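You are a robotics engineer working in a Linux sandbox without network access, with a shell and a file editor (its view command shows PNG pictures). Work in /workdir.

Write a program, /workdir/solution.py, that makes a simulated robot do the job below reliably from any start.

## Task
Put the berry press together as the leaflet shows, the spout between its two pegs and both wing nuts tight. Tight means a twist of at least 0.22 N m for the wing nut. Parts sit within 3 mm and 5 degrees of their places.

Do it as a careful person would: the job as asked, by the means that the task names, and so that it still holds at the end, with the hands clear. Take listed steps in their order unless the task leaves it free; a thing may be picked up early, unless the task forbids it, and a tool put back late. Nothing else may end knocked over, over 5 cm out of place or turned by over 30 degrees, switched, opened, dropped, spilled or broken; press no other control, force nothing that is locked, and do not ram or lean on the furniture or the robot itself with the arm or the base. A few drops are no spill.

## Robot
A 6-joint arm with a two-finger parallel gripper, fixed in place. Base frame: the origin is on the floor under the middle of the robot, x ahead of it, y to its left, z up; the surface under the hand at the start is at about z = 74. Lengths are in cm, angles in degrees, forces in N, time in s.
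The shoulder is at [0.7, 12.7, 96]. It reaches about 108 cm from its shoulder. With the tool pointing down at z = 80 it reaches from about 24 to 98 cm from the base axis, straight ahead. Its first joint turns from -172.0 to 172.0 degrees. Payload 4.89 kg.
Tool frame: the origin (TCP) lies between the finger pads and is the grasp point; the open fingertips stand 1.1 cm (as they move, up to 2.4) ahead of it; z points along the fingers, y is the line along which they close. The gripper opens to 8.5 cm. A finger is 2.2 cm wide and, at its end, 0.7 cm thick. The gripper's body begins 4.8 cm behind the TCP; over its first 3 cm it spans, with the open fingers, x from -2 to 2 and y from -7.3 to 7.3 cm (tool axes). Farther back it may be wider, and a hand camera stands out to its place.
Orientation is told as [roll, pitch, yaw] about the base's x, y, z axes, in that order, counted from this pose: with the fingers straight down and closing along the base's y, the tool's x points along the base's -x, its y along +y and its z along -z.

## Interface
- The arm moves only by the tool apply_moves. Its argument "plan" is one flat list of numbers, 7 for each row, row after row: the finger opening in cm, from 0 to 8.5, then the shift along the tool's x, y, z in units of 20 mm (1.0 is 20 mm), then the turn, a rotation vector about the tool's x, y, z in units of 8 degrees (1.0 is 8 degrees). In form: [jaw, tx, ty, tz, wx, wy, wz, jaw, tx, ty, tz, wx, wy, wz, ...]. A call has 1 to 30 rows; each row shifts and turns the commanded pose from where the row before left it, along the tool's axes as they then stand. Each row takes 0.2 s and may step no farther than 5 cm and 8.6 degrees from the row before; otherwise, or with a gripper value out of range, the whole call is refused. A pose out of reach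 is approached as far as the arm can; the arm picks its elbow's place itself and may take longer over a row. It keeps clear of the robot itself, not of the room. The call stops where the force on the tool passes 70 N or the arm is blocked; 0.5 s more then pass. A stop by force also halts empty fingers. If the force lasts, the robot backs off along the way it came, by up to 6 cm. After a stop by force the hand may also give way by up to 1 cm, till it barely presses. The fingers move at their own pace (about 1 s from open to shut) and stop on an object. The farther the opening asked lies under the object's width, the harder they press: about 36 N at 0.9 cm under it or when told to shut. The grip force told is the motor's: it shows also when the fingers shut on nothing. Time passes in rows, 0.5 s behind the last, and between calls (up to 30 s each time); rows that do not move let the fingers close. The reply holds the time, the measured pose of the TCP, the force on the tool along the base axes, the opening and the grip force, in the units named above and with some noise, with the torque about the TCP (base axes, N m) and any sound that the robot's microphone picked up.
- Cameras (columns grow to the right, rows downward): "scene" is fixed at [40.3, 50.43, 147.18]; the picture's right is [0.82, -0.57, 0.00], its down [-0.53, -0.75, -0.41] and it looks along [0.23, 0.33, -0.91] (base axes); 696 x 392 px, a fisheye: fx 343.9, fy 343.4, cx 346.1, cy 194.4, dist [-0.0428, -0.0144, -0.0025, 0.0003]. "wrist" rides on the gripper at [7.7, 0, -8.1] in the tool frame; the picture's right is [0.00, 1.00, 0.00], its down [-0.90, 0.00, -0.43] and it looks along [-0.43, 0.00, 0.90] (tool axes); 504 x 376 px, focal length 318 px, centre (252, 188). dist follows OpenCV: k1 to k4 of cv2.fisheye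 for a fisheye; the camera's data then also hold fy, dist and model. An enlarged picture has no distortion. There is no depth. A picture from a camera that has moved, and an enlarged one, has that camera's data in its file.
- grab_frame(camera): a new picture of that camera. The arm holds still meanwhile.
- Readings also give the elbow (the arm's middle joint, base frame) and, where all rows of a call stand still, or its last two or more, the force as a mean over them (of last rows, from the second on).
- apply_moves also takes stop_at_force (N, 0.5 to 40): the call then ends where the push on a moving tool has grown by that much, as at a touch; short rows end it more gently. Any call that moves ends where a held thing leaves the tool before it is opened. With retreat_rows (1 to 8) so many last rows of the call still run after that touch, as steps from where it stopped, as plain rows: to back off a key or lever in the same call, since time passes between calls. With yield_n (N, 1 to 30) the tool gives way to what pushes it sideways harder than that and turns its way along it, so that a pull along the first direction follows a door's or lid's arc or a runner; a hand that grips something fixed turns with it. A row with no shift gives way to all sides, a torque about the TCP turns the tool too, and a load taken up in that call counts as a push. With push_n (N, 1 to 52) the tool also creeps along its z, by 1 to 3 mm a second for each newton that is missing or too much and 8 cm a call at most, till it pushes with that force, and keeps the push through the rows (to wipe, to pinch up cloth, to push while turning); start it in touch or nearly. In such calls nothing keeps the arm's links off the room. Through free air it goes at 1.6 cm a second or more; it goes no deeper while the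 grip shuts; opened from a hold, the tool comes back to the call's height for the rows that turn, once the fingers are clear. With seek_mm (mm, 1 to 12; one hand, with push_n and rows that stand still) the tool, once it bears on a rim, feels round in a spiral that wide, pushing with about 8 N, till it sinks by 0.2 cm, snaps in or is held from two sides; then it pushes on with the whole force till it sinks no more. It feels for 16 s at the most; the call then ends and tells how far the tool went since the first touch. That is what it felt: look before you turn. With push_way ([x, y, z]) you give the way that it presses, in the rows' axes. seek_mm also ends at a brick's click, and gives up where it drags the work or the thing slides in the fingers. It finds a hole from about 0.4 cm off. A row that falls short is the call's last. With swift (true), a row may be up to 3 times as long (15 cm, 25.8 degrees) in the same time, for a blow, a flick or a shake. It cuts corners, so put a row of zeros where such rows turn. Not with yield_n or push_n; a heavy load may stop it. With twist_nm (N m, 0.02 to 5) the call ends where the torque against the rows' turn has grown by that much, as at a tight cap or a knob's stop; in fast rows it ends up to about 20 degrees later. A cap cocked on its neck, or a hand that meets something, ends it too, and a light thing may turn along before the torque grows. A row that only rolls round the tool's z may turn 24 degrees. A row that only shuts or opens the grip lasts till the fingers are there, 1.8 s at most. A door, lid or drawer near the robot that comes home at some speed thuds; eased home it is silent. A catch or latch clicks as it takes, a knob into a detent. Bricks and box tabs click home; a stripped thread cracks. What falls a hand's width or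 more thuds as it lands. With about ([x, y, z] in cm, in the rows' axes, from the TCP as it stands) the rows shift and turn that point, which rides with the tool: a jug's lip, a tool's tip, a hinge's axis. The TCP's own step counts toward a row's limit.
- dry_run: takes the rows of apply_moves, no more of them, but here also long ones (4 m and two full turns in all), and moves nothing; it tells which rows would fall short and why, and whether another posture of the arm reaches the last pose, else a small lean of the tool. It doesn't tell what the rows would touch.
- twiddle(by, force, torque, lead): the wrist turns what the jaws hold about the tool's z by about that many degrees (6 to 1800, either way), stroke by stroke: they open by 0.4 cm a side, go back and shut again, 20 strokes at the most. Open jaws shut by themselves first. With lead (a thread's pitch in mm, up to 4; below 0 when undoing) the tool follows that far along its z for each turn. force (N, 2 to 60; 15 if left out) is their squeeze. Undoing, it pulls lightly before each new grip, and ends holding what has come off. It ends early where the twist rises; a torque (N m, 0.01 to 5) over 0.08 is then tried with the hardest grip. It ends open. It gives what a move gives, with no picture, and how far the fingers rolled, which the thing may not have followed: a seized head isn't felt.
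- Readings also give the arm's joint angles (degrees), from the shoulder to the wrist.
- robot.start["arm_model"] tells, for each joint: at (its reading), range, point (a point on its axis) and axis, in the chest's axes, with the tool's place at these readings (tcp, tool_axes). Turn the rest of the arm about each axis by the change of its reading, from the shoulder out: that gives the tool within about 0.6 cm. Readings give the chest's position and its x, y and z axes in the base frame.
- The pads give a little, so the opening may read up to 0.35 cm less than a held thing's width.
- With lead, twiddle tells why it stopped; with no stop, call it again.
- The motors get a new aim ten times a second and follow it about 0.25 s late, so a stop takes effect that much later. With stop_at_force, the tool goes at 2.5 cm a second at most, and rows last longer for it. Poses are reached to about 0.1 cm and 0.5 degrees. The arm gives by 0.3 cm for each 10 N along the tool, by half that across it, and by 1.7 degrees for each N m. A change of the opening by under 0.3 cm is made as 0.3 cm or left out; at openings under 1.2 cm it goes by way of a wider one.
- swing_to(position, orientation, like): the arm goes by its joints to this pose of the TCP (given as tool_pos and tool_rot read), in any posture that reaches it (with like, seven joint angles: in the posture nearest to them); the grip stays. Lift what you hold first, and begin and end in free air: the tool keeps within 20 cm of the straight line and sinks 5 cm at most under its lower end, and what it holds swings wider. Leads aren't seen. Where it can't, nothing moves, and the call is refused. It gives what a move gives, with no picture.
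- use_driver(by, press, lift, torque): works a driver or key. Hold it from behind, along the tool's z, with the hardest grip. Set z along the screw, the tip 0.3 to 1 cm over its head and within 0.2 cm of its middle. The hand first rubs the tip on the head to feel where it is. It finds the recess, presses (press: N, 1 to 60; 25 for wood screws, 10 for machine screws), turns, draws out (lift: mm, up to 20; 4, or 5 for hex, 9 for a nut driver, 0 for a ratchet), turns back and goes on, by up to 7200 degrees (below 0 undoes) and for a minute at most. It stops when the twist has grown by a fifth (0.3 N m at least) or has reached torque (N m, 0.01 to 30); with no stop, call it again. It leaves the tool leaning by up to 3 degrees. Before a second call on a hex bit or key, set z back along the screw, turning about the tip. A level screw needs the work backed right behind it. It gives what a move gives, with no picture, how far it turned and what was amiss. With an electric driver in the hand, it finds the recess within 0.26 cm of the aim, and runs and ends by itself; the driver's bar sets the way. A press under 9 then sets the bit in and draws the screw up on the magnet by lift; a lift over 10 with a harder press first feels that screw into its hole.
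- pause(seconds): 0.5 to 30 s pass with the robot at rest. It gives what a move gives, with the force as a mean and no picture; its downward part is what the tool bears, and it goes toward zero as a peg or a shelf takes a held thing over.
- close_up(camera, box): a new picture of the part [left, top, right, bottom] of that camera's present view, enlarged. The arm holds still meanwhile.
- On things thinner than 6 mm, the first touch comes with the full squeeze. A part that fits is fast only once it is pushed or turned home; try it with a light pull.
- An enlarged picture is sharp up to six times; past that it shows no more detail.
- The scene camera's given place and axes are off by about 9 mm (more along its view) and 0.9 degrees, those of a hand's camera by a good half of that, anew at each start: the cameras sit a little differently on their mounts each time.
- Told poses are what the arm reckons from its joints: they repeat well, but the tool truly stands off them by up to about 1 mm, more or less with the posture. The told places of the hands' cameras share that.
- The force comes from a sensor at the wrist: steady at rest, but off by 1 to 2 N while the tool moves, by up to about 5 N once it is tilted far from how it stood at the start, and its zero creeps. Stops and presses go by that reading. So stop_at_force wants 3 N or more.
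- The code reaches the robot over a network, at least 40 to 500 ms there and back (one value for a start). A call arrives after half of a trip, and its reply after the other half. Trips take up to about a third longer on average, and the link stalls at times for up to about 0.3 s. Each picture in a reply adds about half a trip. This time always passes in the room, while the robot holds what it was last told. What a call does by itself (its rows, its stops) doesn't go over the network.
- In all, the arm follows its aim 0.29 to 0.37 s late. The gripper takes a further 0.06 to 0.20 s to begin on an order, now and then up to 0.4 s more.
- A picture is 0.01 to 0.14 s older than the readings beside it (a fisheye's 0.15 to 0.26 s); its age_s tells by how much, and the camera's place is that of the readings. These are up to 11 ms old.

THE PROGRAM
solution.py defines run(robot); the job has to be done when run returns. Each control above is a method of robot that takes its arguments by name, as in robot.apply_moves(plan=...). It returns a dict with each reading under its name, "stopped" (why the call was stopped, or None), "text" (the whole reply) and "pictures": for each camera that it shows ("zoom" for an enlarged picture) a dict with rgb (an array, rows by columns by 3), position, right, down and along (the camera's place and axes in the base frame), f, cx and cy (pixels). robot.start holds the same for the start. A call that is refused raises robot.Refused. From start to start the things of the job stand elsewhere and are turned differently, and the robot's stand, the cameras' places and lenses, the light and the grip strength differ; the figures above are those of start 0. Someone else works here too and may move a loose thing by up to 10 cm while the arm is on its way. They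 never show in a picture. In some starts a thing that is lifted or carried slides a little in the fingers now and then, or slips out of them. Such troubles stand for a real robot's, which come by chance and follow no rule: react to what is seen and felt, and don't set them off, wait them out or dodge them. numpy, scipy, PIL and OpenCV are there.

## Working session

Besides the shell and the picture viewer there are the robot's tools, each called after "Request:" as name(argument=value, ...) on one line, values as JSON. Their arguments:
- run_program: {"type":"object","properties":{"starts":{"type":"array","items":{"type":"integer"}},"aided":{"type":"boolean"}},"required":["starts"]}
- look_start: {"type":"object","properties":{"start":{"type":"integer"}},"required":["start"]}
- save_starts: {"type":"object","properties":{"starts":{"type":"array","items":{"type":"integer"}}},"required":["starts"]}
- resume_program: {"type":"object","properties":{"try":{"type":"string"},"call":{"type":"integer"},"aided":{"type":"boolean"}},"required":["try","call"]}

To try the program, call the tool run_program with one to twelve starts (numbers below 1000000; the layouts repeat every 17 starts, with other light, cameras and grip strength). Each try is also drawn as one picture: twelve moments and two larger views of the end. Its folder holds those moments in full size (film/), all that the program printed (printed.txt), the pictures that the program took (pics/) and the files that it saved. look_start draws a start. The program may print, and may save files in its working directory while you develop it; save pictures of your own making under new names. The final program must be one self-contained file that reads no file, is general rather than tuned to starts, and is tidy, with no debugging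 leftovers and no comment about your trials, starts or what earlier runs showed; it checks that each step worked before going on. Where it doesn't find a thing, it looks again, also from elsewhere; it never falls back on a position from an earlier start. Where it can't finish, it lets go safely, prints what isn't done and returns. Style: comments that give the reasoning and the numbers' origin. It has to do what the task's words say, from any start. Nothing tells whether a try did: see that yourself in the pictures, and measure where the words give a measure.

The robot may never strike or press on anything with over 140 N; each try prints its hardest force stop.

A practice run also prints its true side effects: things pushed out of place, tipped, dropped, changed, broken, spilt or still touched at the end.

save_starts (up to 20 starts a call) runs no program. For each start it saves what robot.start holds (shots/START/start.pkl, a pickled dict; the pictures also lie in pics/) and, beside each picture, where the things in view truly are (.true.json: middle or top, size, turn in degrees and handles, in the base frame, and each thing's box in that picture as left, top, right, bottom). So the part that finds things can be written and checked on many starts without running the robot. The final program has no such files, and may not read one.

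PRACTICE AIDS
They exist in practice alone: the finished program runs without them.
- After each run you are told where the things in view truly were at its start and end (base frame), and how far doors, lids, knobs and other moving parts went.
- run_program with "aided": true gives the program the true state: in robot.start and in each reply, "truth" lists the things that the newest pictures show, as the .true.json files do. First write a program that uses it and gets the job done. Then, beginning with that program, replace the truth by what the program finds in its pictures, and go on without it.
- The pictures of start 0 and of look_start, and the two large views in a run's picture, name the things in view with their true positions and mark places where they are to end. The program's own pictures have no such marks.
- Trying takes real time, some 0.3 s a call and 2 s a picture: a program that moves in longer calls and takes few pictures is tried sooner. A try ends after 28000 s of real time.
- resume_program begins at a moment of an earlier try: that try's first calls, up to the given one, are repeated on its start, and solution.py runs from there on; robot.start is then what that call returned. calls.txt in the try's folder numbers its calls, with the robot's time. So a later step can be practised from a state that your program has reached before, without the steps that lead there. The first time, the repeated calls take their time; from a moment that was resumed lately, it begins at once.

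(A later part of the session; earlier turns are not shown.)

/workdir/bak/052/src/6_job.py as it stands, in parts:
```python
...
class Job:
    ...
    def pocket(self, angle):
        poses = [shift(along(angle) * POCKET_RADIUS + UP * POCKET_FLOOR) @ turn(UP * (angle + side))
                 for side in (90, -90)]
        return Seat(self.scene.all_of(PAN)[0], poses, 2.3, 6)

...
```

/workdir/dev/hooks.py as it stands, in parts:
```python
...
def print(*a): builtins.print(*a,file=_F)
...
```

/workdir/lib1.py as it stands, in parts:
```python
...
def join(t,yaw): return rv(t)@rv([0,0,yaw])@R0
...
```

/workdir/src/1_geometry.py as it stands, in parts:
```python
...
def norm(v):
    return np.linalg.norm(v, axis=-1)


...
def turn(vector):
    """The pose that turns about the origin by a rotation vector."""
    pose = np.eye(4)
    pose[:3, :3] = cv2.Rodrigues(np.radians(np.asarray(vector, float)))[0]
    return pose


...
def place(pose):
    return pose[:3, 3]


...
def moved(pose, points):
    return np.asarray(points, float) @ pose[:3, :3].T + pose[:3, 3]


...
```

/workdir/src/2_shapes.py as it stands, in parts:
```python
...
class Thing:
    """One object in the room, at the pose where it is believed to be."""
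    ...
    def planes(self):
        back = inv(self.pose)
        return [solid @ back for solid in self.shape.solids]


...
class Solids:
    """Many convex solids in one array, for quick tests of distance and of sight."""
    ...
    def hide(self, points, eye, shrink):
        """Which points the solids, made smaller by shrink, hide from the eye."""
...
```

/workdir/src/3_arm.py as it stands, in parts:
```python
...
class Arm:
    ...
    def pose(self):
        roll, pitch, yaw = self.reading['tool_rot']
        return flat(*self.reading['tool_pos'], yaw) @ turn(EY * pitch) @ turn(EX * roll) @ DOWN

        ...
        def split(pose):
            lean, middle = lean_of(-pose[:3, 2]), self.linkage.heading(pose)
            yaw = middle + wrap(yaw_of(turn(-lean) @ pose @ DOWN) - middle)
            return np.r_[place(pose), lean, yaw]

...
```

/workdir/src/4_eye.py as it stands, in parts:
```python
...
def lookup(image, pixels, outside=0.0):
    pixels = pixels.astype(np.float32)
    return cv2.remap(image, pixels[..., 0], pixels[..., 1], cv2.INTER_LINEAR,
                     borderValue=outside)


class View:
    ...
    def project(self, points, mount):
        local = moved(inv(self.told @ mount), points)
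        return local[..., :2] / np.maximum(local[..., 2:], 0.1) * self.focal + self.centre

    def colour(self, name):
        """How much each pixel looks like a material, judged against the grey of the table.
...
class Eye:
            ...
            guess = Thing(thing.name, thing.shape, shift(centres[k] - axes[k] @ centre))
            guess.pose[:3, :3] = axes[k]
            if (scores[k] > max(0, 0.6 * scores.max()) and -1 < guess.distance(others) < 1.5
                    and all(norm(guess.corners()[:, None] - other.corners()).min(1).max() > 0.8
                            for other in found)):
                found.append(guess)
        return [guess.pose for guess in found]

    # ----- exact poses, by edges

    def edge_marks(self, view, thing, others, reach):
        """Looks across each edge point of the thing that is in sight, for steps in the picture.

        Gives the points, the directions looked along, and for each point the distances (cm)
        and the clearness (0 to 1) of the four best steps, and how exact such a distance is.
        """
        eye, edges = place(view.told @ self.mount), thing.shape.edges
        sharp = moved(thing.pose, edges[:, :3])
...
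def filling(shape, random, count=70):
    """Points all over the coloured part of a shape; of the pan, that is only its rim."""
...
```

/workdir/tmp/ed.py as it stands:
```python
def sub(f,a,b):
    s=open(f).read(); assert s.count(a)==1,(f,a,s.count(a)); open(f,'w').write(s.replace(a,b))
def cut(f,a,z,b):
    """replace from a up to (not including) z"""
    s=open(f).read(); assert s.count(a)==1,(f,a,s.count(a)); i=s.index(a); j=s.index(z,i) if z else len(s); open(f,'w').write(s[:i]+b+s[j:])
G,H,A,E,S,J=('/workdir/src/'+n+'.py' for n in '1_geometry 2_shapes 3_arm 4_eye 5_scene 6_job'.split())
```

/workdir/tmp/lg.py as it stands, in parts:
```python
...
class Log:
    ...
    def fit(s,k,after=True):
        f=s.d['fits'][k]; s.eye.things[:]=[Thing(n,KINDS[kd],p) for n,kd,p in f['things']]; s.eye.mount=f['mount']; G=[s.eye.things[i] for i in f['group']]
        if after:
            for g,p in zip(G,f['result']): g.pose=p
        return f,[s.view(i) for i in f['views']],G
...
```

```bash
cd /workdir
cd tmp && python3 - <<'E'
from ed import *
sub(E,'''    # ----- exact poses, by edges
''','''    def showing(self, views, thing):
        """The share of the thing's surface in sight that has its colour, in the worst view."""
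        points, shares = moved(thing.pose, filling(thing.shape, self.random, 200)), [1.0]
        others = [solid for other in self.things if other is not thing for solid in other.planes()]
        for view in views:
            eye, pixels = place(view.told @ self.mount), view.project(points[None], self.mount)
            marks = lookup(view.colour(COLOURS[thing.shape]), pixels, -1.0)[0]
            marks = marks[(marks >= 0) & ~Solids(others + view.fingers.planes()).hide(points, eye, 0)]
            if len(marks) > 20:
                shares.append(np.mean(marks > 0.2))
        return min(shares)

    # ----- exact poses, by edges
''')
E
cat > t_c.py <<'E'
exec(open('/workdir/tmp/lg.py').read().split("if __name__")[0])
import collections
R=collections.defaultdict(list)
for run in sys.argv[1:]:
    L=Log(run); F=L.d['fits']
    for k,f in enumerate(F):
        n=f['things'][f['group'][0]][0]; sp=tuple(f['spread'])
        if sp not in((0.15,0.1,0.05,5,1,1),(0.5,0.5,0.5,3,3,3)): continue
        f,V,G=L.fit(k); th=G[0]; last=f['views'][-1]==F[-1]['views'][-1]
        if n=='stave' and len(V)==3 and not last and k%3: continue
        R[n,len(V),last].append((round(L.eye.showing(V,th),2),run[-2:],k))
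        if n=='stave' and len(V)==1:
            pan=[t for t in L.eye.things if t.shape is PAN][0]
            for a in (45,-45):
                g=Thing('stave',STAVE,pan.pose@turn(UP*a)@inv(pan.pose)@th.pose)
                if all(norm(place(t.pose)-place(g.pose))>2 for t in L.eye.things): R['neg',1,0].append((-round(L.eye.showing(V,g),2),run[-2:],k))
for k,v in R.items(): print(k,len(v),'med',np.median([x[0] for x in v]),' '.join(f'{a}@{b}:{c}' for a,b,c in sorted(v)[:7]))
print(np.percentile([-x[0] for x in R['neg',1,0]],[50,70,80,90]))
E
cd ..; python3 tmp/t_c.py 072_start{31,20,24,33} 059_start{1,4,8,9,10,12,15}
```

```text
('pan', 3, False) 47 med 0.95 0.75@t1:68 0.78@33:62 0.78@t9:91 0.81@31:326 0.85@24:62 0.85@31:348 0.86@15:62
('stave', 1, False) 88 med 0.85 0.46@31:240 0.51@10:20 0.51@33:20 0.53@10:35 0.53@15:35 0.54@12:35 0.55@20:20
('neg', 1, 0) 88 med -0.05 -1.0@31:298 -0.52@10:50 -0.38@t1:56 -0.35@t9:74 -0.33@t4:48 -0.32@12:53 -0.31@10:45
('hoop', 3, False) 36 med 0.955 0.93@31:327 0.94@10:63 0.94@20:109 0.94@20:120 0.94@31:349 0.94@t1:80 0.94@t8:77
('stave', 3, False) 95 med 0.77 0.26@31:324 0.41@10:69 0.41@33:93 0.41@t9:93 0.48@t9:111 0.5@24:93 0.5@t4:72
('ram', 3, False) 14 med 0.9299999999999999 0.51@24:122 0.55@24:124 0.62@31:366 0.64@31:364 0.83@33:102 0.9@t4:119 0.91@t9:118
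('beam', 3, False) 11 med 0.98 0.97@12:105 0.97@15:96 0.97@t1:113 0.98@10:129 0.98@20:153 0.98@24:131 0.98@31:373
('wing nut', 3, False) 45 med 0.83 0.7@t4:145 0.72@t1:131 0.73@24:149 0.74@t4:133 0.77@12:123 0.78@24:140 0.78@t8:120
('pan', 3, True) 11 med 0.94 0.77@10:152 0.79@t4:147 0.83@t1:133 0.86@33:129 0.94@t8:122 0.94@t9:148 0.95@15:116
('stave', 3, True) 88 med 0.935 0.32@31:399 0.52@10:160 0.53@24:152 0.56@t8:123 0.6@12:126 0.64@t8:128 0.68@20:174
('hoop', 3, True) 11 med 0.88 0.8@t1:142 0.85@t4:156 0.87@24:160 0.87@t9:157 0.88@10:161 0.88@15:125 0.9@12:134
('ram', 3, True) 11 med 0.96 0.89@31:403 0.9@t8:132 0.93@24:161 0.94@t1:143 0.94@t4:157 0.96@10:162 0.96@12:135
('beam', 3, True) 11 med 0.95 0.94@24:162 0.94@t4:158 0.95@12:136 0.95@15:127 0.95@31:404 0.95@t1:144 0.95@t9:159
('wing nut', 3, True) 22 med 0.485 0.42@12:137 0.42@t1:145 0.43@t4:159 0.44@31:406 0.45@t1:146 0.45@t9:161 0.46@t4:160
[0.05 0.12 0.19 0.3 ]
```

```bash
cd /workdir && ls && wc -l src/*.py && ls runs/076_start34 runs/076_start34/film
```

```text
bak
build.sh
dev
dr.sh
ex.sh
hs.sh
hx.sh
lib0.py
lib1.py
lib2.py
pics
res.sh
runs
sb.sh
shots
solution.py
src
start0
tmp
xo.sh
  114 src/1_geometry.py
  258 src/2_shapes.py
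  311 src/3_arm.py
  420 src/4_eye.py
  292 src/5_scene.py
  617 src/6_job.py
 2012 total
runs/076_start34:
calls.txt
film
film.png
pics
printed.txt
solution.py

runs/076_start34/film:
00_0s.png
01_43s.png
02_96s.png
03_174s.png
04_252s.png
05_358s.png
06_503s.png
07_694s.png
08_905s.png
09_1118s.png
10_1308s.png
11_1502s.png
```

```bash
cd /workdir && cat src/6_job.py
```

```text
# ---------------------------------------------------------------------------------------------
# Holding and placing
# ---------------------------------------------------------------------------------------------

ATTEMPTS = 8                                  # for each step; a part can slip several times over
NEAR, LEVEL = 0.3, 5.0                        # the task's 3 mm and 5 degrees
FALLEN = 25.0                                 # up to this tilt, the usual grips take a part
HOVER = 6.0                                   # height over a grip from which it is checked
CLEAR = 2.2                                   # height over a seat's entry from which it is aimed at
PITCH = 0.15                                  # how far a nut sinks in one turn
THREAD_START = 19.9                           # over the table: a nut slides down the rod so far
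TIGHT = 0.42                                  # N m at rest; the task's 0.22 plus the sensor's noise

# Places to try beside a seat. Each catches a part from 0.15 cm off, so they overlap.
PECKS = [(0, 0), (0.22, 0), (-0.22, 0), (0, 0.22), (0, -0.22), (0.44, 0), (-0.44, 0)]


class Grip:
    """A way to hold a part: the tool's pose in the part's frame, and the finger openings.

    tip is where the middle of the fingertips' edge goes when the tool is upright. A leaning
    tool is raised and put ahead, so that the lower corner of that edge takes its place.
    width is the part's; before and after are the openings for coming and for letting go.
    """

    def __init__(self, tip, yaw, lean, width, before, after, cost=0.0, cant=np.eye(4)):
        slant = np.sin(np.radians(lean))
        tip = np.array(tip) + along(yaw) * 1.3 * slant + UP * 1.1 * abs(slant)
        self.pose = at(tip, cant @ tool_pose(0, 0, 0, yaw, lean)) @ shift(-UP * fingertip(width))
        self.width, self.before, self.after = width, before, after
        self.cost = cost + abs(lean) / 30
        self.way = UP                         # the side from which the hand comes
        self.kind = (width, round(yaw / 10), lean)


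def leans(most):
    """A leaning tool reaches farther, and past what stands in the way."""
    return range(-most, most + 1, 15)


GRIPS = {
    # One finger deep in a stave's pocket and one outside: the rim alone gives too little hold.
    # Canted, the fingers bear where the pan's weight presses. Two grips lie aside, to miss a peg.
    PAN: [Grip(along(a) * 7.4 + along(a + 90) * aside + UP * 1.1, a + side, lean, 2.12, 2.5, 2.5,
               cost=abs(aside) / 4 + abs(lean) / 8, cant=turn(along(a + 90) * 8))
          for a, aside in ((0, 0), (45, 0), (90, 0), (135, 0), (180, 0), (225, 0.5), (315, -0.5))
          for side in (90, -90) for lean in (0, 8, -8, 16, -16)],
    # By the faces, or by the edges where a rod leaves no room for a finger.
    STAVE: [Grip(UP * tip, yaw + side, lean, *openings, cost=(tip - 7.8) / 2 + yaw / 300)
            for yaw, openings in ((0, (1.0, 2.6, 1.8)), (90, (3.8, 4.8, 4.6)))
            for tip in (7.8, 8.7) for side in (0, 180) for lean in leans(15)],
    # By its wall, and not deep: the inner finger comes down on a stave's top.
    HOOP: [Grip(along(a) * 6.0 + UP * 1.3, a + side, lean, 1.3, 3.5, 2.4, cost=abs(lean) / 30)
           for a in range(0, 360, 45) for side in (90, -90) for lean in leans(15)],
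    # By its stem, with the whole length of the pads.
    RAM: [Grip(UP * 8.4, yaw, lean, 3.2, 5.5, 4.5)
          for yaw in range(0, 360, 30) for lean in leans(30)],
    # Off its middle, so that the camera sees one of the holes.
    BEAM: [Grip(UP * 0.4 - along(yaw) * 4, yaw, lean, 3.6, 5.5, 5.0)
           for yaw in (0, 180) for lean in leans(30)],
    # By the hub, with the wings between the fingers; or by the wing tips.
    NUT: [*(Grip(UP * 0.38, yaw + off, lean, HUB_WIDTH, 3.8, 3.8, cost=abs(off) / 50)
            for yaw in (0, 180) for off in (0, 22, -22) for lean in leans(45)),
          *(Grip(UP * 0.9, yaw, lean, 4.9, 6.2, 6.0, cost=1.0)
            for yaw in (90, 270) for lean in leans(45))],
}

# Where a part that has fallen over can be pinched: a point, the way across it, and the width.
PINCHES = {
    STAVE: [(UP * z, way, width) for z in (1.8, 5.5, 9.2) for way, width in ((EX, 3.8), (EY, 1.0))],
    BEAM: [([x, 0, 1.1], way, width) for x in (0, 4, -4) for way, width in ((EY, 3.6), (UP, 2.2))],
    RAM: [(UP * z, along(a), 3.2) for z in (5.5, 8) for a in range(0, 180, 20)],
    NUT: [(UP * 2.0, EX, 4.8), (UP * 0.9, UP, 1.8)],
}
# Tilts at which these may be let go: their middles are then still over their feet. A nut is
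# always left tilted, since the fingers have to stand upright to catch its lower wing.
RIGHTS_ITSELF = {NUT: [20], RAM: [0, 30], BEAM: [0, 40]}


def rescue_grips(part):
    """Grips from above on a part that has fallen over. At best the fingers are canted to lie
    flat on its faces. Level ones need less room, and the part then turns between them."""
    grips, body = [], Solids(part.shape.solids)
    for point, way, width in PINCHES.get(part.shape, []) if tilt_of(part.pose) > FALLEN else []:
        point, way = moved(part.pose, point), part.pose[:3, :3] @ way
        slope = np.degrees(np.arcsin(way[2]))
        deepest = min(1.5, point[2] - part.corners()[:, 2].min() - 0.08)
        depths = {deepest, min(deepest, 0.4), -0.5} if part.shape is STAVE else {deepest}
        cants = {0, slope} if 5 < abs(slope) < 35 and part.shape is not NUT else {0}
        spares = (1.8, 0.6)                   # of the opening; the narrow one fits beside a wall
        for angle, depth, side, lean, spare in product(cants, depths, (90, -90), leans(60), spares):
            cant, askew = turn(along(bearing(way) - 90) * angle), abs(slope - angle)
            if askew > 60 or depth < 0 and width > 1:
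                continue
            grip = Grip(point - cant[:3, 2] * depth, bearing(way) + side, lean, width,
                        min(width + spare + askew / 25, 6.6), width + 1.2,
                        abs(angle) / 30 + askew / 15 - depth - spare, cant)
            grip.pose, grip.way = inv(part.pose) @ grip.pose, cant[:3, 2] @ part.pose[:3, :3]
            palm = hand_balls(width)
            palm = palm[palm[:, 2] < -4]
            if (body.distance(moved(grip.pose, palm[:, :3])) > palm[:, 3]).all():
                grips.append(grip)
    return grips


class Seat:
    """Where a part goes: poses that are all as good, in the frame of the thing that bears it.

    entry is how far over its seat the part first meets something, force the push (N) that tells
    a stop, and slack how much higher than its seat it may stop. The fingers may come close to
    the things in brushed. A seat with play takes a part that is that far aside and only partly
    home, to be brought home in another way.
    """

    def __init__(self, bearer, poses, entry, force, slack=0.5, brushed=(), play=0.0):
        self.bearer, self.poses, self.entry = bearer, poses, entry
        self.force, self.slack, self.brushed, self.play = force, slack, list(brushed), play

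    def pose(self, index=0, height=0.0):
        return shift(UP * height) @ self.bearer.pose @ self.poses[index]

    def nearest(self, part):
        return min(map(self.pose, range(len(self.poses))),
                   key=lambda pose: norm(rotvec(part.pose @ inv(pose))))

    def miss(self, part):
        """The step from its place to the part's middle."""
        middle = part.middle()
        return middle - moved(self.nearest(part) @ inv(part.pose), middle)

    def holds(self, part):
        miss, tilt = self.miss(part), tilt_of(part.pose)
        if self.play:
            return norm(miss[:2]) < self.play and miss[2] < self.slack and tilt < 2 * LEVEL
        return norm(miss) < NEAR and tilt < LEVEL


Choice = namedtuple('Choice', 'score grip index')


class Hand:
    """Takes parts and puts them down."""

    def __init__(self, scene):
        self.scene, self.arm, self.eye = scene, scene.arm, scene.eye
        self.grip = None                      # the one in use
        self.failures = []                    # grips that went wrong; others are tried first

    def ease(self, poses, obstacles, opening):
        """How comfortably the hand fits at these poses: up to 2, and below 0 if it doesn't."""
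        room = min(self.arm.room(pose, obstacles, opening) for pose in poses)
        return min(room, 1) + min(map(self.arm.ease, poses)) if room > 0.05 else -np.inf

    def roomiest(self, options, skip, opening):
        """Of some lists of poses, the one that leaves the hand most room."""
        obstacles = self.arm.obstacles(skip)
        scores = [self.ease(poses, obstacles, opening) for poses in options]
        if max(scores) < 0:
            raise Setback('there is no room for the hand')
        return options[np.argmax(scores)]

    def choose(self, part, seat, grips):
        """The grip and the index of the seat's pose that leave most room at both ends."""
        obstacles = self.arm.obstacles([part], floor=0)
        at_seat = self.arm.obstacles([part] + seat.brushed, floor=0)
        best = Choice(-np.inf, None, None)
        for grip in grips:
            poses = [part.pose @ shift(grip.way * height) @ grip.pose for height in (0, HOVER)]
            taking = 0 if self.arm.held else self.ease(poses, obstacles, grip.before)
            taking -= grip.cost + 0.5 * self.failures.count(grip.kind)
            for index in range(len(seat.poses)):
                if taking + 2 > best.score:
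                    poses = [seat.pose(index, z) @ grip.pose for z in (0, seat.entry + CLEAR)]
                    score = taking + self.ease(poses, at_seat, grip.after)
                    if score > best.score:
                        best = Choice(score, grip, index)
        return best if best.grip else None

    def take(self, part, grip):
        """Checks the part's place from close by, comes down by feel, grips it and lifts it."""
        arm, way = self.arm, part.pose[:3, :3] @ grip.way
        self.grip = grip
        arm.travel(shift(way * HOVER) @ part.pose @ grip.pose)
        arm.grip(grip.before)
        if self.eye.best_fit([self.eye.zoom(part.points())], [part], [part.pose],
                             (0.5, 0.5, 0, 0, 0, 0 if part.shape is RAM else 4)) < TRACKED:
            if part in self.scene.stock:      # from now on it is looked for apart from its holder
                self.scene.forget(part)
            raise Setback(f'the {part.name} is not where it was')
        grasp = part.pose @ grip.pose
        arm.settle(shift(way * 3) @ grasp)
        if not arm.touch(grasp, 7, 0.3):
            arm.settle(grasp, 0.08)
        short = (place(arm.pose) - place(grasp)) @ way
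        self.scene.forget(part)
        if short > 0.3:
            raise Setback(f'the fingers met something over the {part.name}')
        try:
            arm.grip(0.0)
        except Setback:                       # a part that turns between the fingers ends the call
            arm.grip(0.0)
        if arm.gap < 0.6 or grip in GRIPS[part.shape] and abs(arm.gap - grip.width) > PADS_GIVE:
            arm.grip(grip.before)
            raise Setback(f'the fingers missed the {part.name}')
        arm.held, arm.hold = part, inv(shift(way * short) @ grasp) @ part.pose
        arm.width = arm.gap
        arm.rise(4.0, 1.2)

    def aim_at(self, seat, index):
        """Hovers over the seat, and looks at it and at the part until the two are in line."""
        arm, scene, part = self.arm, self.scene, self.arm.held
        for look in range(4):
            goal = seat.pose(index, seat.entry + CLEAR) @ inv(arm.hold)
            if look == 0 or norm(place(goal) - place(arm.aim)) > 1.5:
                arm.travel(goal, 3.0)
            else:
                arm.move(goal, 1.0)
            wide = self.eye.snap()
            scene.fit_held([self.eye.zoom(part.points(), 1.5)])
            if seat.bearer in scene.press and scene.track([wide], seat.bearer) < GONE:
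                raise Setback(f'the {seat.bearer.name} is not where it was')
            wanted = moved(seat.pose(index, seat.entry + CLEAR), part.shape.edges[:, :3])
            if norm(part.points() - wanted).max() < 0.45:
                return

    def put(self, seat, index):
        """Lowers the held part into its seat, by feel, and lets go only when it is down.

        Where it meets a rim, it is lifted a little and tried beside that place; if that is in
        vain too, it is looked at anew.
        """
        arm, part = self.arm, self.arm.held
        for _ in range(3):
            self.aim_at(seat, index)
            short = seat.entry
            for x, y in PECKS:
                aside = shift([x, y, 0]) @ inv(arm.hold)
                arm.settle(seat.pose(index, short + 0.5) @ aside)
                arm.touch(seat.pose(index, -0.6) @ aside, seat.force)
                short = part.pose[2, 3] - seat.pose(index)[2, 3]
                if short < seat.slack:
                    part.pose = seat.pose(index)
                    return self.release()
                arm.rise(0.5)
            print(f'The {part.name} stopped {short:.1f} cm short of its place.')
            arm.rise(seat.entry + CLEAR - short - 0.5, 1.0)
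        raise Setback(f'the {part.name} does not go in')

    def release(self):
        """Opens just enough, and takes the fingers up past the part's top."""
        arm = self.arm
        arm.let_go(self.grip.after)
        self.grip = None
        if tilt_of(arm.aim @ DOWN) > 35:      # a finger may lie under the part
            arm.move(arm.aim @ shift(-UP * 3), 1.0)
        arm.rise(4.5, 1.5)

    def free_spots(self, part):
        """Seats on the table, best first: upright; so little tilted that the part falls on its
        foot; and as it is. Each has the three free spots that are handiest for the arm."""
        obstacles, corners = self.arm.obstacles([part], floor=0), np.vstack(part.shape.corners)
        flips = [np.eye(4)] + [end_over_end(part.shape)] * (part.shape in (STAVE, BEAM))
        spots = sorted(self.scene.spots, key=lambda spot: (abs(norm(spot[:2]) - 70)
                                                           + 0.3 * norm(spot - place(part.pose))))
        for remaining in RIGHTS_ITSELF.get(part.shape, [0]) + [180]:
            attitudes = []
            for lean in (lean_of((part.pose @ flip)[:3, 2]) for flip in flips):
                pose = turn(-unit(lean) * max(norm(lean) - remaining, 0)) @ part.pose
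                attitudes.append(shift(-moved(pose, corners).mean(0)) @ pose)
            options = ([part.on_table(shift(spot) @ t @ attitude)
                        for t in turns(360, 30) for attitude in attitudes] for spot in spots)
            free = ([pose for pose in poses
                     if obstacles.distance(moved(pose, part.shape.edges[:, :3])).min() > 3]
                    for poses in options)
            poses = sum(islice(filter(None, free), 3), [])
            yield Seat(Thing('table', Shape(), np.eye(4)), poses, 1.5, 6, 1.5)
< truncated lines 277-302 >
...se) @ inv(arm.hold), 6)
        self.release()

    def withdraw(self):
        """Goes straight up till the hand, and what it holds, are clear of everything."""
        arm = self.arm
        for _ in range(5):
            room = arm.room(arm.aim, arm.obstacles(), max(arm.jaw, arm.gap), arm.cargo())
            if room > MARGINS[1] or arm.linkage.solve(shift(UP * 3) @ arm.aim) is None:
                return
            arm.rise(3.0, 1.5)

    def recover(self):
        """After a setback: takes the hand up, empties it, and trusts no earlier look."""
        if self.grip:
            self.failures.append(self.grip.kind)
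        self.scene.seen.clear()
        self.withdraw()
        if self.arm.held is not None:
            self.park()
        self.grip = None

    def bring(self, part, seat):
        """Brings a part to its seat on the press, unless it is there already."""
        scene = self.scene
        scene.find(scene.base)
        if part in scene.press:
            return
        if part.shape is STAVE:
            scene.find(scene.holder)
        for _ in range(4):
            scene.find(part)
            if seat.holds(part):
                return scene.press.append(part)
            if choice := self.choose(part, seat, GRIPS[part.shape]):
                self.take(part, choice.grip)
                self.put(seat, choice.index)
                return scene.press.append(part)
            self.make_handy(part, seat)
        raise Setback(f'there is no way to bring the {part.name} to its place')


# ---------------------------------------------------------------------------------------------
# The steps of the leaflet
# ---------------------------------------------------------------------------------------------

class Job:
    def __init__(self, robot):
        self.arm = Arm(robot, [])
        self.scene = Scene(self.arm)
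        self.hand = Hand(self.scene)
        self.seats = {}                       # of the parts that have been given one

    def one(self, shape):
        return self.scene.all_of(shape)[0]

    def install(self, part, seat):
        """Brings a part to its seat, and sees that it is there: at a glance, or failing that
        from all sides."""
        scene = self.scene
        self.seats[part] = seat
        self.hand.bring(part, seat)
        if part.shape is STAVE and self.in_place(part, [scene.eye.zoom(part.points())]):
            return
        if not self.in_place(part, scene.inspect([part])):
            scene.forget(part)
            raise Setback(f'the {part.name} is not in its place')

    def in_place(self, part, views):
        return self.scene.measure(views, part) and self.seats[part].holds(part)

    def fit_pan(self):
        """The pegs, 1.6 cm high, let the pan down only with its spout between the close two."""
        self.install(self.one(PAN), Seat(self.scene.base, [shift(UP * PLATE_TOP)], 1.6, 8))

    def fit_stave(self, angle):
        """Takes a stave that has gone astray, if there is one, before those in the holder."""
        scene, pan = self.scene, self.one(PAN)
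        middle = along(angle) * POCKET_RADIUS + UP * POCKET_FLOOR
        seat = Seat(pan, [flat(*middle, angle + side) for side in (90, -90)], 2.3, 6, 0.75)
        staves = scene.all_of(STAVE)
        there = [stave for stave in staves if stave in scene.press and norm(seat.miss(stave)) < 2]
        astray = [stave for stave in staves if stave not in scene.stock + scene.press]
        self.install((there + astray + scene.stock)[0], seat)

    def on_axis(self, height, step):
        """Poses over the pan, halfway to the base's axis: the pegs give it 0.2 cm of play."""
        x, y, _ = place(inv(self.one(PAN).pose) @ self.scene.base.pose) / 2
        return [flat(x, y, height, yaw) for yaw in range(0, 360, step)]

    def fit_hoop(self):
        """The inner finger lands on a stave before the hoop is down; it sinks the rest."""
        hoop = self.one(HOOP)
        seat = Seat(self.one(PAN), self.on_axis(POCKET_FLOOR + HOOP_SEAT, 45),
                    STAVE_LENGTH - HOOP_SEAT, 10, 1.8, self.scene.all_of(STAVE), 1.2)
        self.seats[hoop] = seat
        self.hand.bring(hoop, seat)
        self.seat_hoop(hoop, seat)

    def seat_hoop(self, hoop, seat):
        """The hoop binds on one stave before it is home. Let go, it tips away from that stave
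        and takes it along; and staves that lean in stay so under its weight."""
        scene, staves = self.scene, self.scene.all_of(STAVE)
        for attempt in range(6):
            views = scene.inspect([hoop])
            scene.measure(views, seat.bearer)
            seat.poses = self.on_axis(POCKET_FLOOR + HOOP_SEAT, 45)
            home = seat.nearest(hoop)
            tipped = [home @ shift(along(a) * -0.8 + UP * 0.45) @ turn(along(a - 90) * 5)
                      for a in range(0, 360, 45)]
            if not scene.measure(views, hoop, [home] + tipped):
                scene.forget(hoop)
                raise Setback('the hoop is not on the staves')
            for stave in staves:
                scene.measure(views, stave)
            top = [along(a) * 6.0 + UP * 2.3 for a in range(0, 360, 45)]
            here, there = moved(hoop.pose, top), moved(home, top)
            high, off = (here - there)[:, 2].argmax(), (here - there).mean(0) * [1, 1, 0]
            leaning = max(tilt_of(stave.pose) for stave in staves)
            if here[high, 2] > there[high, 2] + 0.25:
                self.press_down(here[high], there[high, 2], [hoop] + staves)
            elif max(norm(off), leaning / 10) < 0.15 + 0.02 * attempt:     # 0.1 cm for a degree
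                return
            elif attempt and norm(off) > 0.15:    # it springs back unless it is pressed anew
                ahead = (here @ off).argmax()
                self.press_down(here[ahead], there[ahead, 2], [hoop] + staves)
            hoop.pose = home
            self.spread(home)
        raise Setback('the hoop does not settle on the staves')

    def press_down(self, point, height, skip):
        """Presses a point of a part down to that height with the shut fingertips. The arm gives,
        so an aim that lies 1.5 cm deeper makes a push of about 25 N."""
        arm = self.arm
        above, below = self.hand.roomiest(
            [[tool_pose(*point[:2], z + fingertip(0), yaw) for z in (point[2] + 1, height - 1.5)]
             for yaw in range(0, 360, 30)], skip, 0)
        arm.travel(shift(UP * 7) @ above)
        arm.grip(0.0)
        arm.settle(above)
        arm.follow(arm.line(above, below, 0.15, 2.0) + [below] * 4, stop_at_force=30)
        arm.rise(5.0, 1.5)

    def spread(self, home):
        """Sets each pair of staves upright, with the backs of the fingers on the basket's axis.

        Opened by 8.35 cm they span a little more than the 10.4 cm between two upright staves.
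        They go round and back again, since the hoop drags some along as it finds the middle.
        """
        middle, turning = moved(home, UP * 2.1), (0, 45, 90, 135, 90, 45, 0)
        rounds = [[tool_pose(*middle, yaw_of(home) + first - angle) for angle in turning]
                  for first in range(0, 360, 45)]
        self.work_in_basket(rounds, 5.0, 8.35)

    def work_in_basket(self, rounds, idle, busy):
        """Lowers the fingers into the basket at the idle opening. At each pose of the handiest
        of the rounds, they go to the busy opening and back."""
        arm, inner = self.arm, [part for part in self.scene.press if part is not self.scene.base]
        poses = self.hand.roomiest(rounds, inner, max(idle, busy))
        arm.travel(shift(UP * 5) @ poses[0])
        arm.grip(idle)
        if arm.touch(poses[0], 6, 0.5):
            raise Setback('the fingers met something in the basket')
        for pose in poses:
            arm.settle(pose)
            try:
                arm.grip(busy)
            finally:
                arm.grip(idle)
        arm.rise(5.0, 1.5)

    def fit_ram(self):
        """The ram has 0.3 cm of play in the basket. Where it has come to stand well aside, the
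        fingers shut on its stem once more, and so push it to the middle."""
        ram, seat = self.one(RAM), Seat(self.one(PAN), self.on_axis(RAM_SEAT, 30), 9.5, 6, play=0.7)
        for attempt in range(4):
            self.install(ram, seat)
            miss = seat.miss(ram)
            if max(norm(miss[:2]), tilt_of(ram.pose) / 20) < 0.14 + 0.03 * attempt:
                return
            stem = moved(seat.pose(), UP * (RAM_HEIGHT - 1.2))
            self.work_in_basket([[tool_pose(*stem, bearing(miss) + side)] for side in (90, -90)],
                                5.0, 0.0)
        raise Setback('the ram does not stand in the middle')

    def fit_beam(self):
        """Its two holes go over the rods, and it comes to rest on the ram."""
        poses = [flat(0, 0, BEAM_SEAT, yaw) for yaw in (0, 180)]
        self.install(self.one(BEAM), Seat(self.scene.base, poses, ROD_TOP - BEAM_SEAT, 6))

    def nut_seat(self, k, height):
        poses = [flat((ROD_X, -ROD_X)[k], 0, height, yaw) for yaw in range(0, 360, 20)]
        return Seat(self.scene.base, poses, ROD_TOP - height, 5, 1.0, [self.scene.base], 0.35)

    def fit_nut(self, k):
        """Sets a nut on its rod and runs it down to the beam. It isn't tightened yet: the beam
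        rocks on the ram, so one nut alone would only tip it."""
        nut, seat = self.scene.all_of(NUT)[k], self.nut_seat(k, BEAM_SEAT + BEAM_HEIGHT)
        self.seats[nut] = seat
        self.hand.bring(nut, self.nut_seat(k, THREAD_START))
        for _ in range(3):
            height = self.nut_height(nut)
            if height < 0.1:
                return
            self.screw(nut, height / PITCH * 360)
        raise Setback('a wing nut does not go down its rod')

    def nut_height(self, nut):
        """Looks at a nut on its rod; tells how far it is over its place."""
        scene, views = self.scene, self.scene.inspect([nut], 24)
        if not scene.measure(views, nut, [nut.pose @ t for t in turns(180, 15)]):
            scene.forget(nut)
            raise Setback('a wing nut is not on its rod')
        seat = self.seats[nut].pose()
        nut.pose = flat(*place(seat)[:2], nut.pose[2, 3], yaw_of(nut.pose))
        return nut.pose[2, 3] - seat[2, 3]

    def screw(self, nut, angle):
        """Turns a nut clockwise by up to the angle, in half turns. Tells whether it is tight."""
        arm, beam_top = self.arm, self.seats[nut].pose()[2, 3]

        def grasp(yaw):                       # the fingertips stay 0.5 cm clear of the beam
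            return tool_pose(*place(nut.pose)[:2], max(nut.pose[2, 3] + 2.8, beam_top + 2.95), yaw)

        wound_back = arm.linkage.heading(grasp(0)) + 75     # leaves the last joint half a turn
        yaw = wound_back + wrap(yaw_of(nut.pose) - wound_back, 180)
        arm.travel(shift(UP * 3.5) @ grasp(yaw))
        arm.grip(6.0)                         # wider than the wings, so that it can turn back
        arm.settle(shift(UP * 2.5) @ grasp(yaw))
        if arm.touch(grasp(yaw), 6):
            raise Setback('the fingers met something over a wing nut')
        while True:
            arm.settle(grasp(yaw), 0.07)
            start = arm.roll
            room = ROLL_LIMIT - 21 - start    # a stop by torque comes up to 20 degrees late
            try:
                tight = self.stroke(min(angle, 180, room), nut.pose[2, 3] - beam_top < 0.25)
            finally:
                turned = arm.roll - start
                nut.pose = nut.pose @ flat(0, 0, -PITCH * turned / 360, -turned)
                arm.grip(6.0)
            angle, yaw = angle - turned, yaw - turned
            if tight or angle < 10:
                arm.rise(4.0, 1.5)
                return tight
            arm.twist(-180, 0, 22.5)
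            yaw += 180

    def stroke(self, angle, gently):
        """Grips the nut and turns it. Where the torque rises, it goes on in small steps till
        the torque that remains at rest says that the nut is tight."""
        arm, idle = self.arm, self.arm.reading['ft_torque'][2]
        arm.grip(0.0)
        if abs(arm.gap - HUB_WIDTH) > PADS_GIVE + 0.1:
            raise Setback('the fingers missed a wing nut')
        if arm.twist(angle, PITCH, 6 if gently else 18, twist_nm=0.3):
            while arm.roll < ROLL_LIMIT - 11:
                if abs(arm.rest()['ft_torque'][2] - idle) >= TIGHT:
                    return True
                arm.twist(7, PITCH, 3.5)
        return False

    def tighten(self, k):
        """Two and a half turns take a nut further than the beam can rock."""
        self.scene.find(self.scene.base)
        if not self.screw(self.scene.all_of(NUT)[k], 900):
            raise Setback('a wing nut does not get tight')

    def review(self):
        """A last look at the whole press, which also takes the hand well clear of it."""
        scene = self.scene
        scene.find(scene.base)
        views = scene.inspect(scene.press[1:], 38)
        for part, seat in self.seats.items():
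            seen = scene.measure(views, part)
            distance, angle = norm(seat.miss(part)), tilt_of(part.pose)
            if seen and (distance > NEAR or angle > LEVEL):
                raise Setback(f'a {part.name} is {distance:.2f} cm and {angle:.0f} degrees off')

    def steps(self):
        """The staves that face the rods come first: they need the room beside them. The nut
        that is tightened first is tried once more after the other."""
        return ([('find the parts', self.scene.discover), ('put the pan on', self.fit_pan)]
                + [('stand the staves in', self.fit_stave, angle)
                   for angle in (0, 180, 90, 45, 135, 225, 315, 270)]
                + [('put the hoop on', self.fit_hoop), ('put the ram in', self.fit_ram),
                   ('put the beam on', self.fit_beam)]
                + [('run the wing nuts on', self.fit_nut, k) for k in (0, 1)]
                + [('tighten the wing nuts', self.tighten, k) for k in (1, 0, 1)]
                + [('see that every part is in its place', self.review)])

    def persist(self, step, *arguments):
        """Tries a step till it works; tells whether it did."""
        for attempt in range(ATTEMPTS):
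            try:
                if attempt:
                    self.hand.recover()
                step(*arguments)
                return True
            except (Setback, self.arm.robot.Refused) as setback:
                print(f'Setback: {setback}.')
        return False

    def run(self):
        steps = self.steps()
        while steps and self.persist(*steps[0][1:]):
            steps.pop(0)
        if steps:
            self.persist(self.hand.recover)
            print('Not done: ' + ', '.join(dict.fromkeys(step[0] for step in steps)) + '.')
        else:
            print('The press is together and both wing nuts are tight.')


def run(robot):
    Job(robot).run()
```

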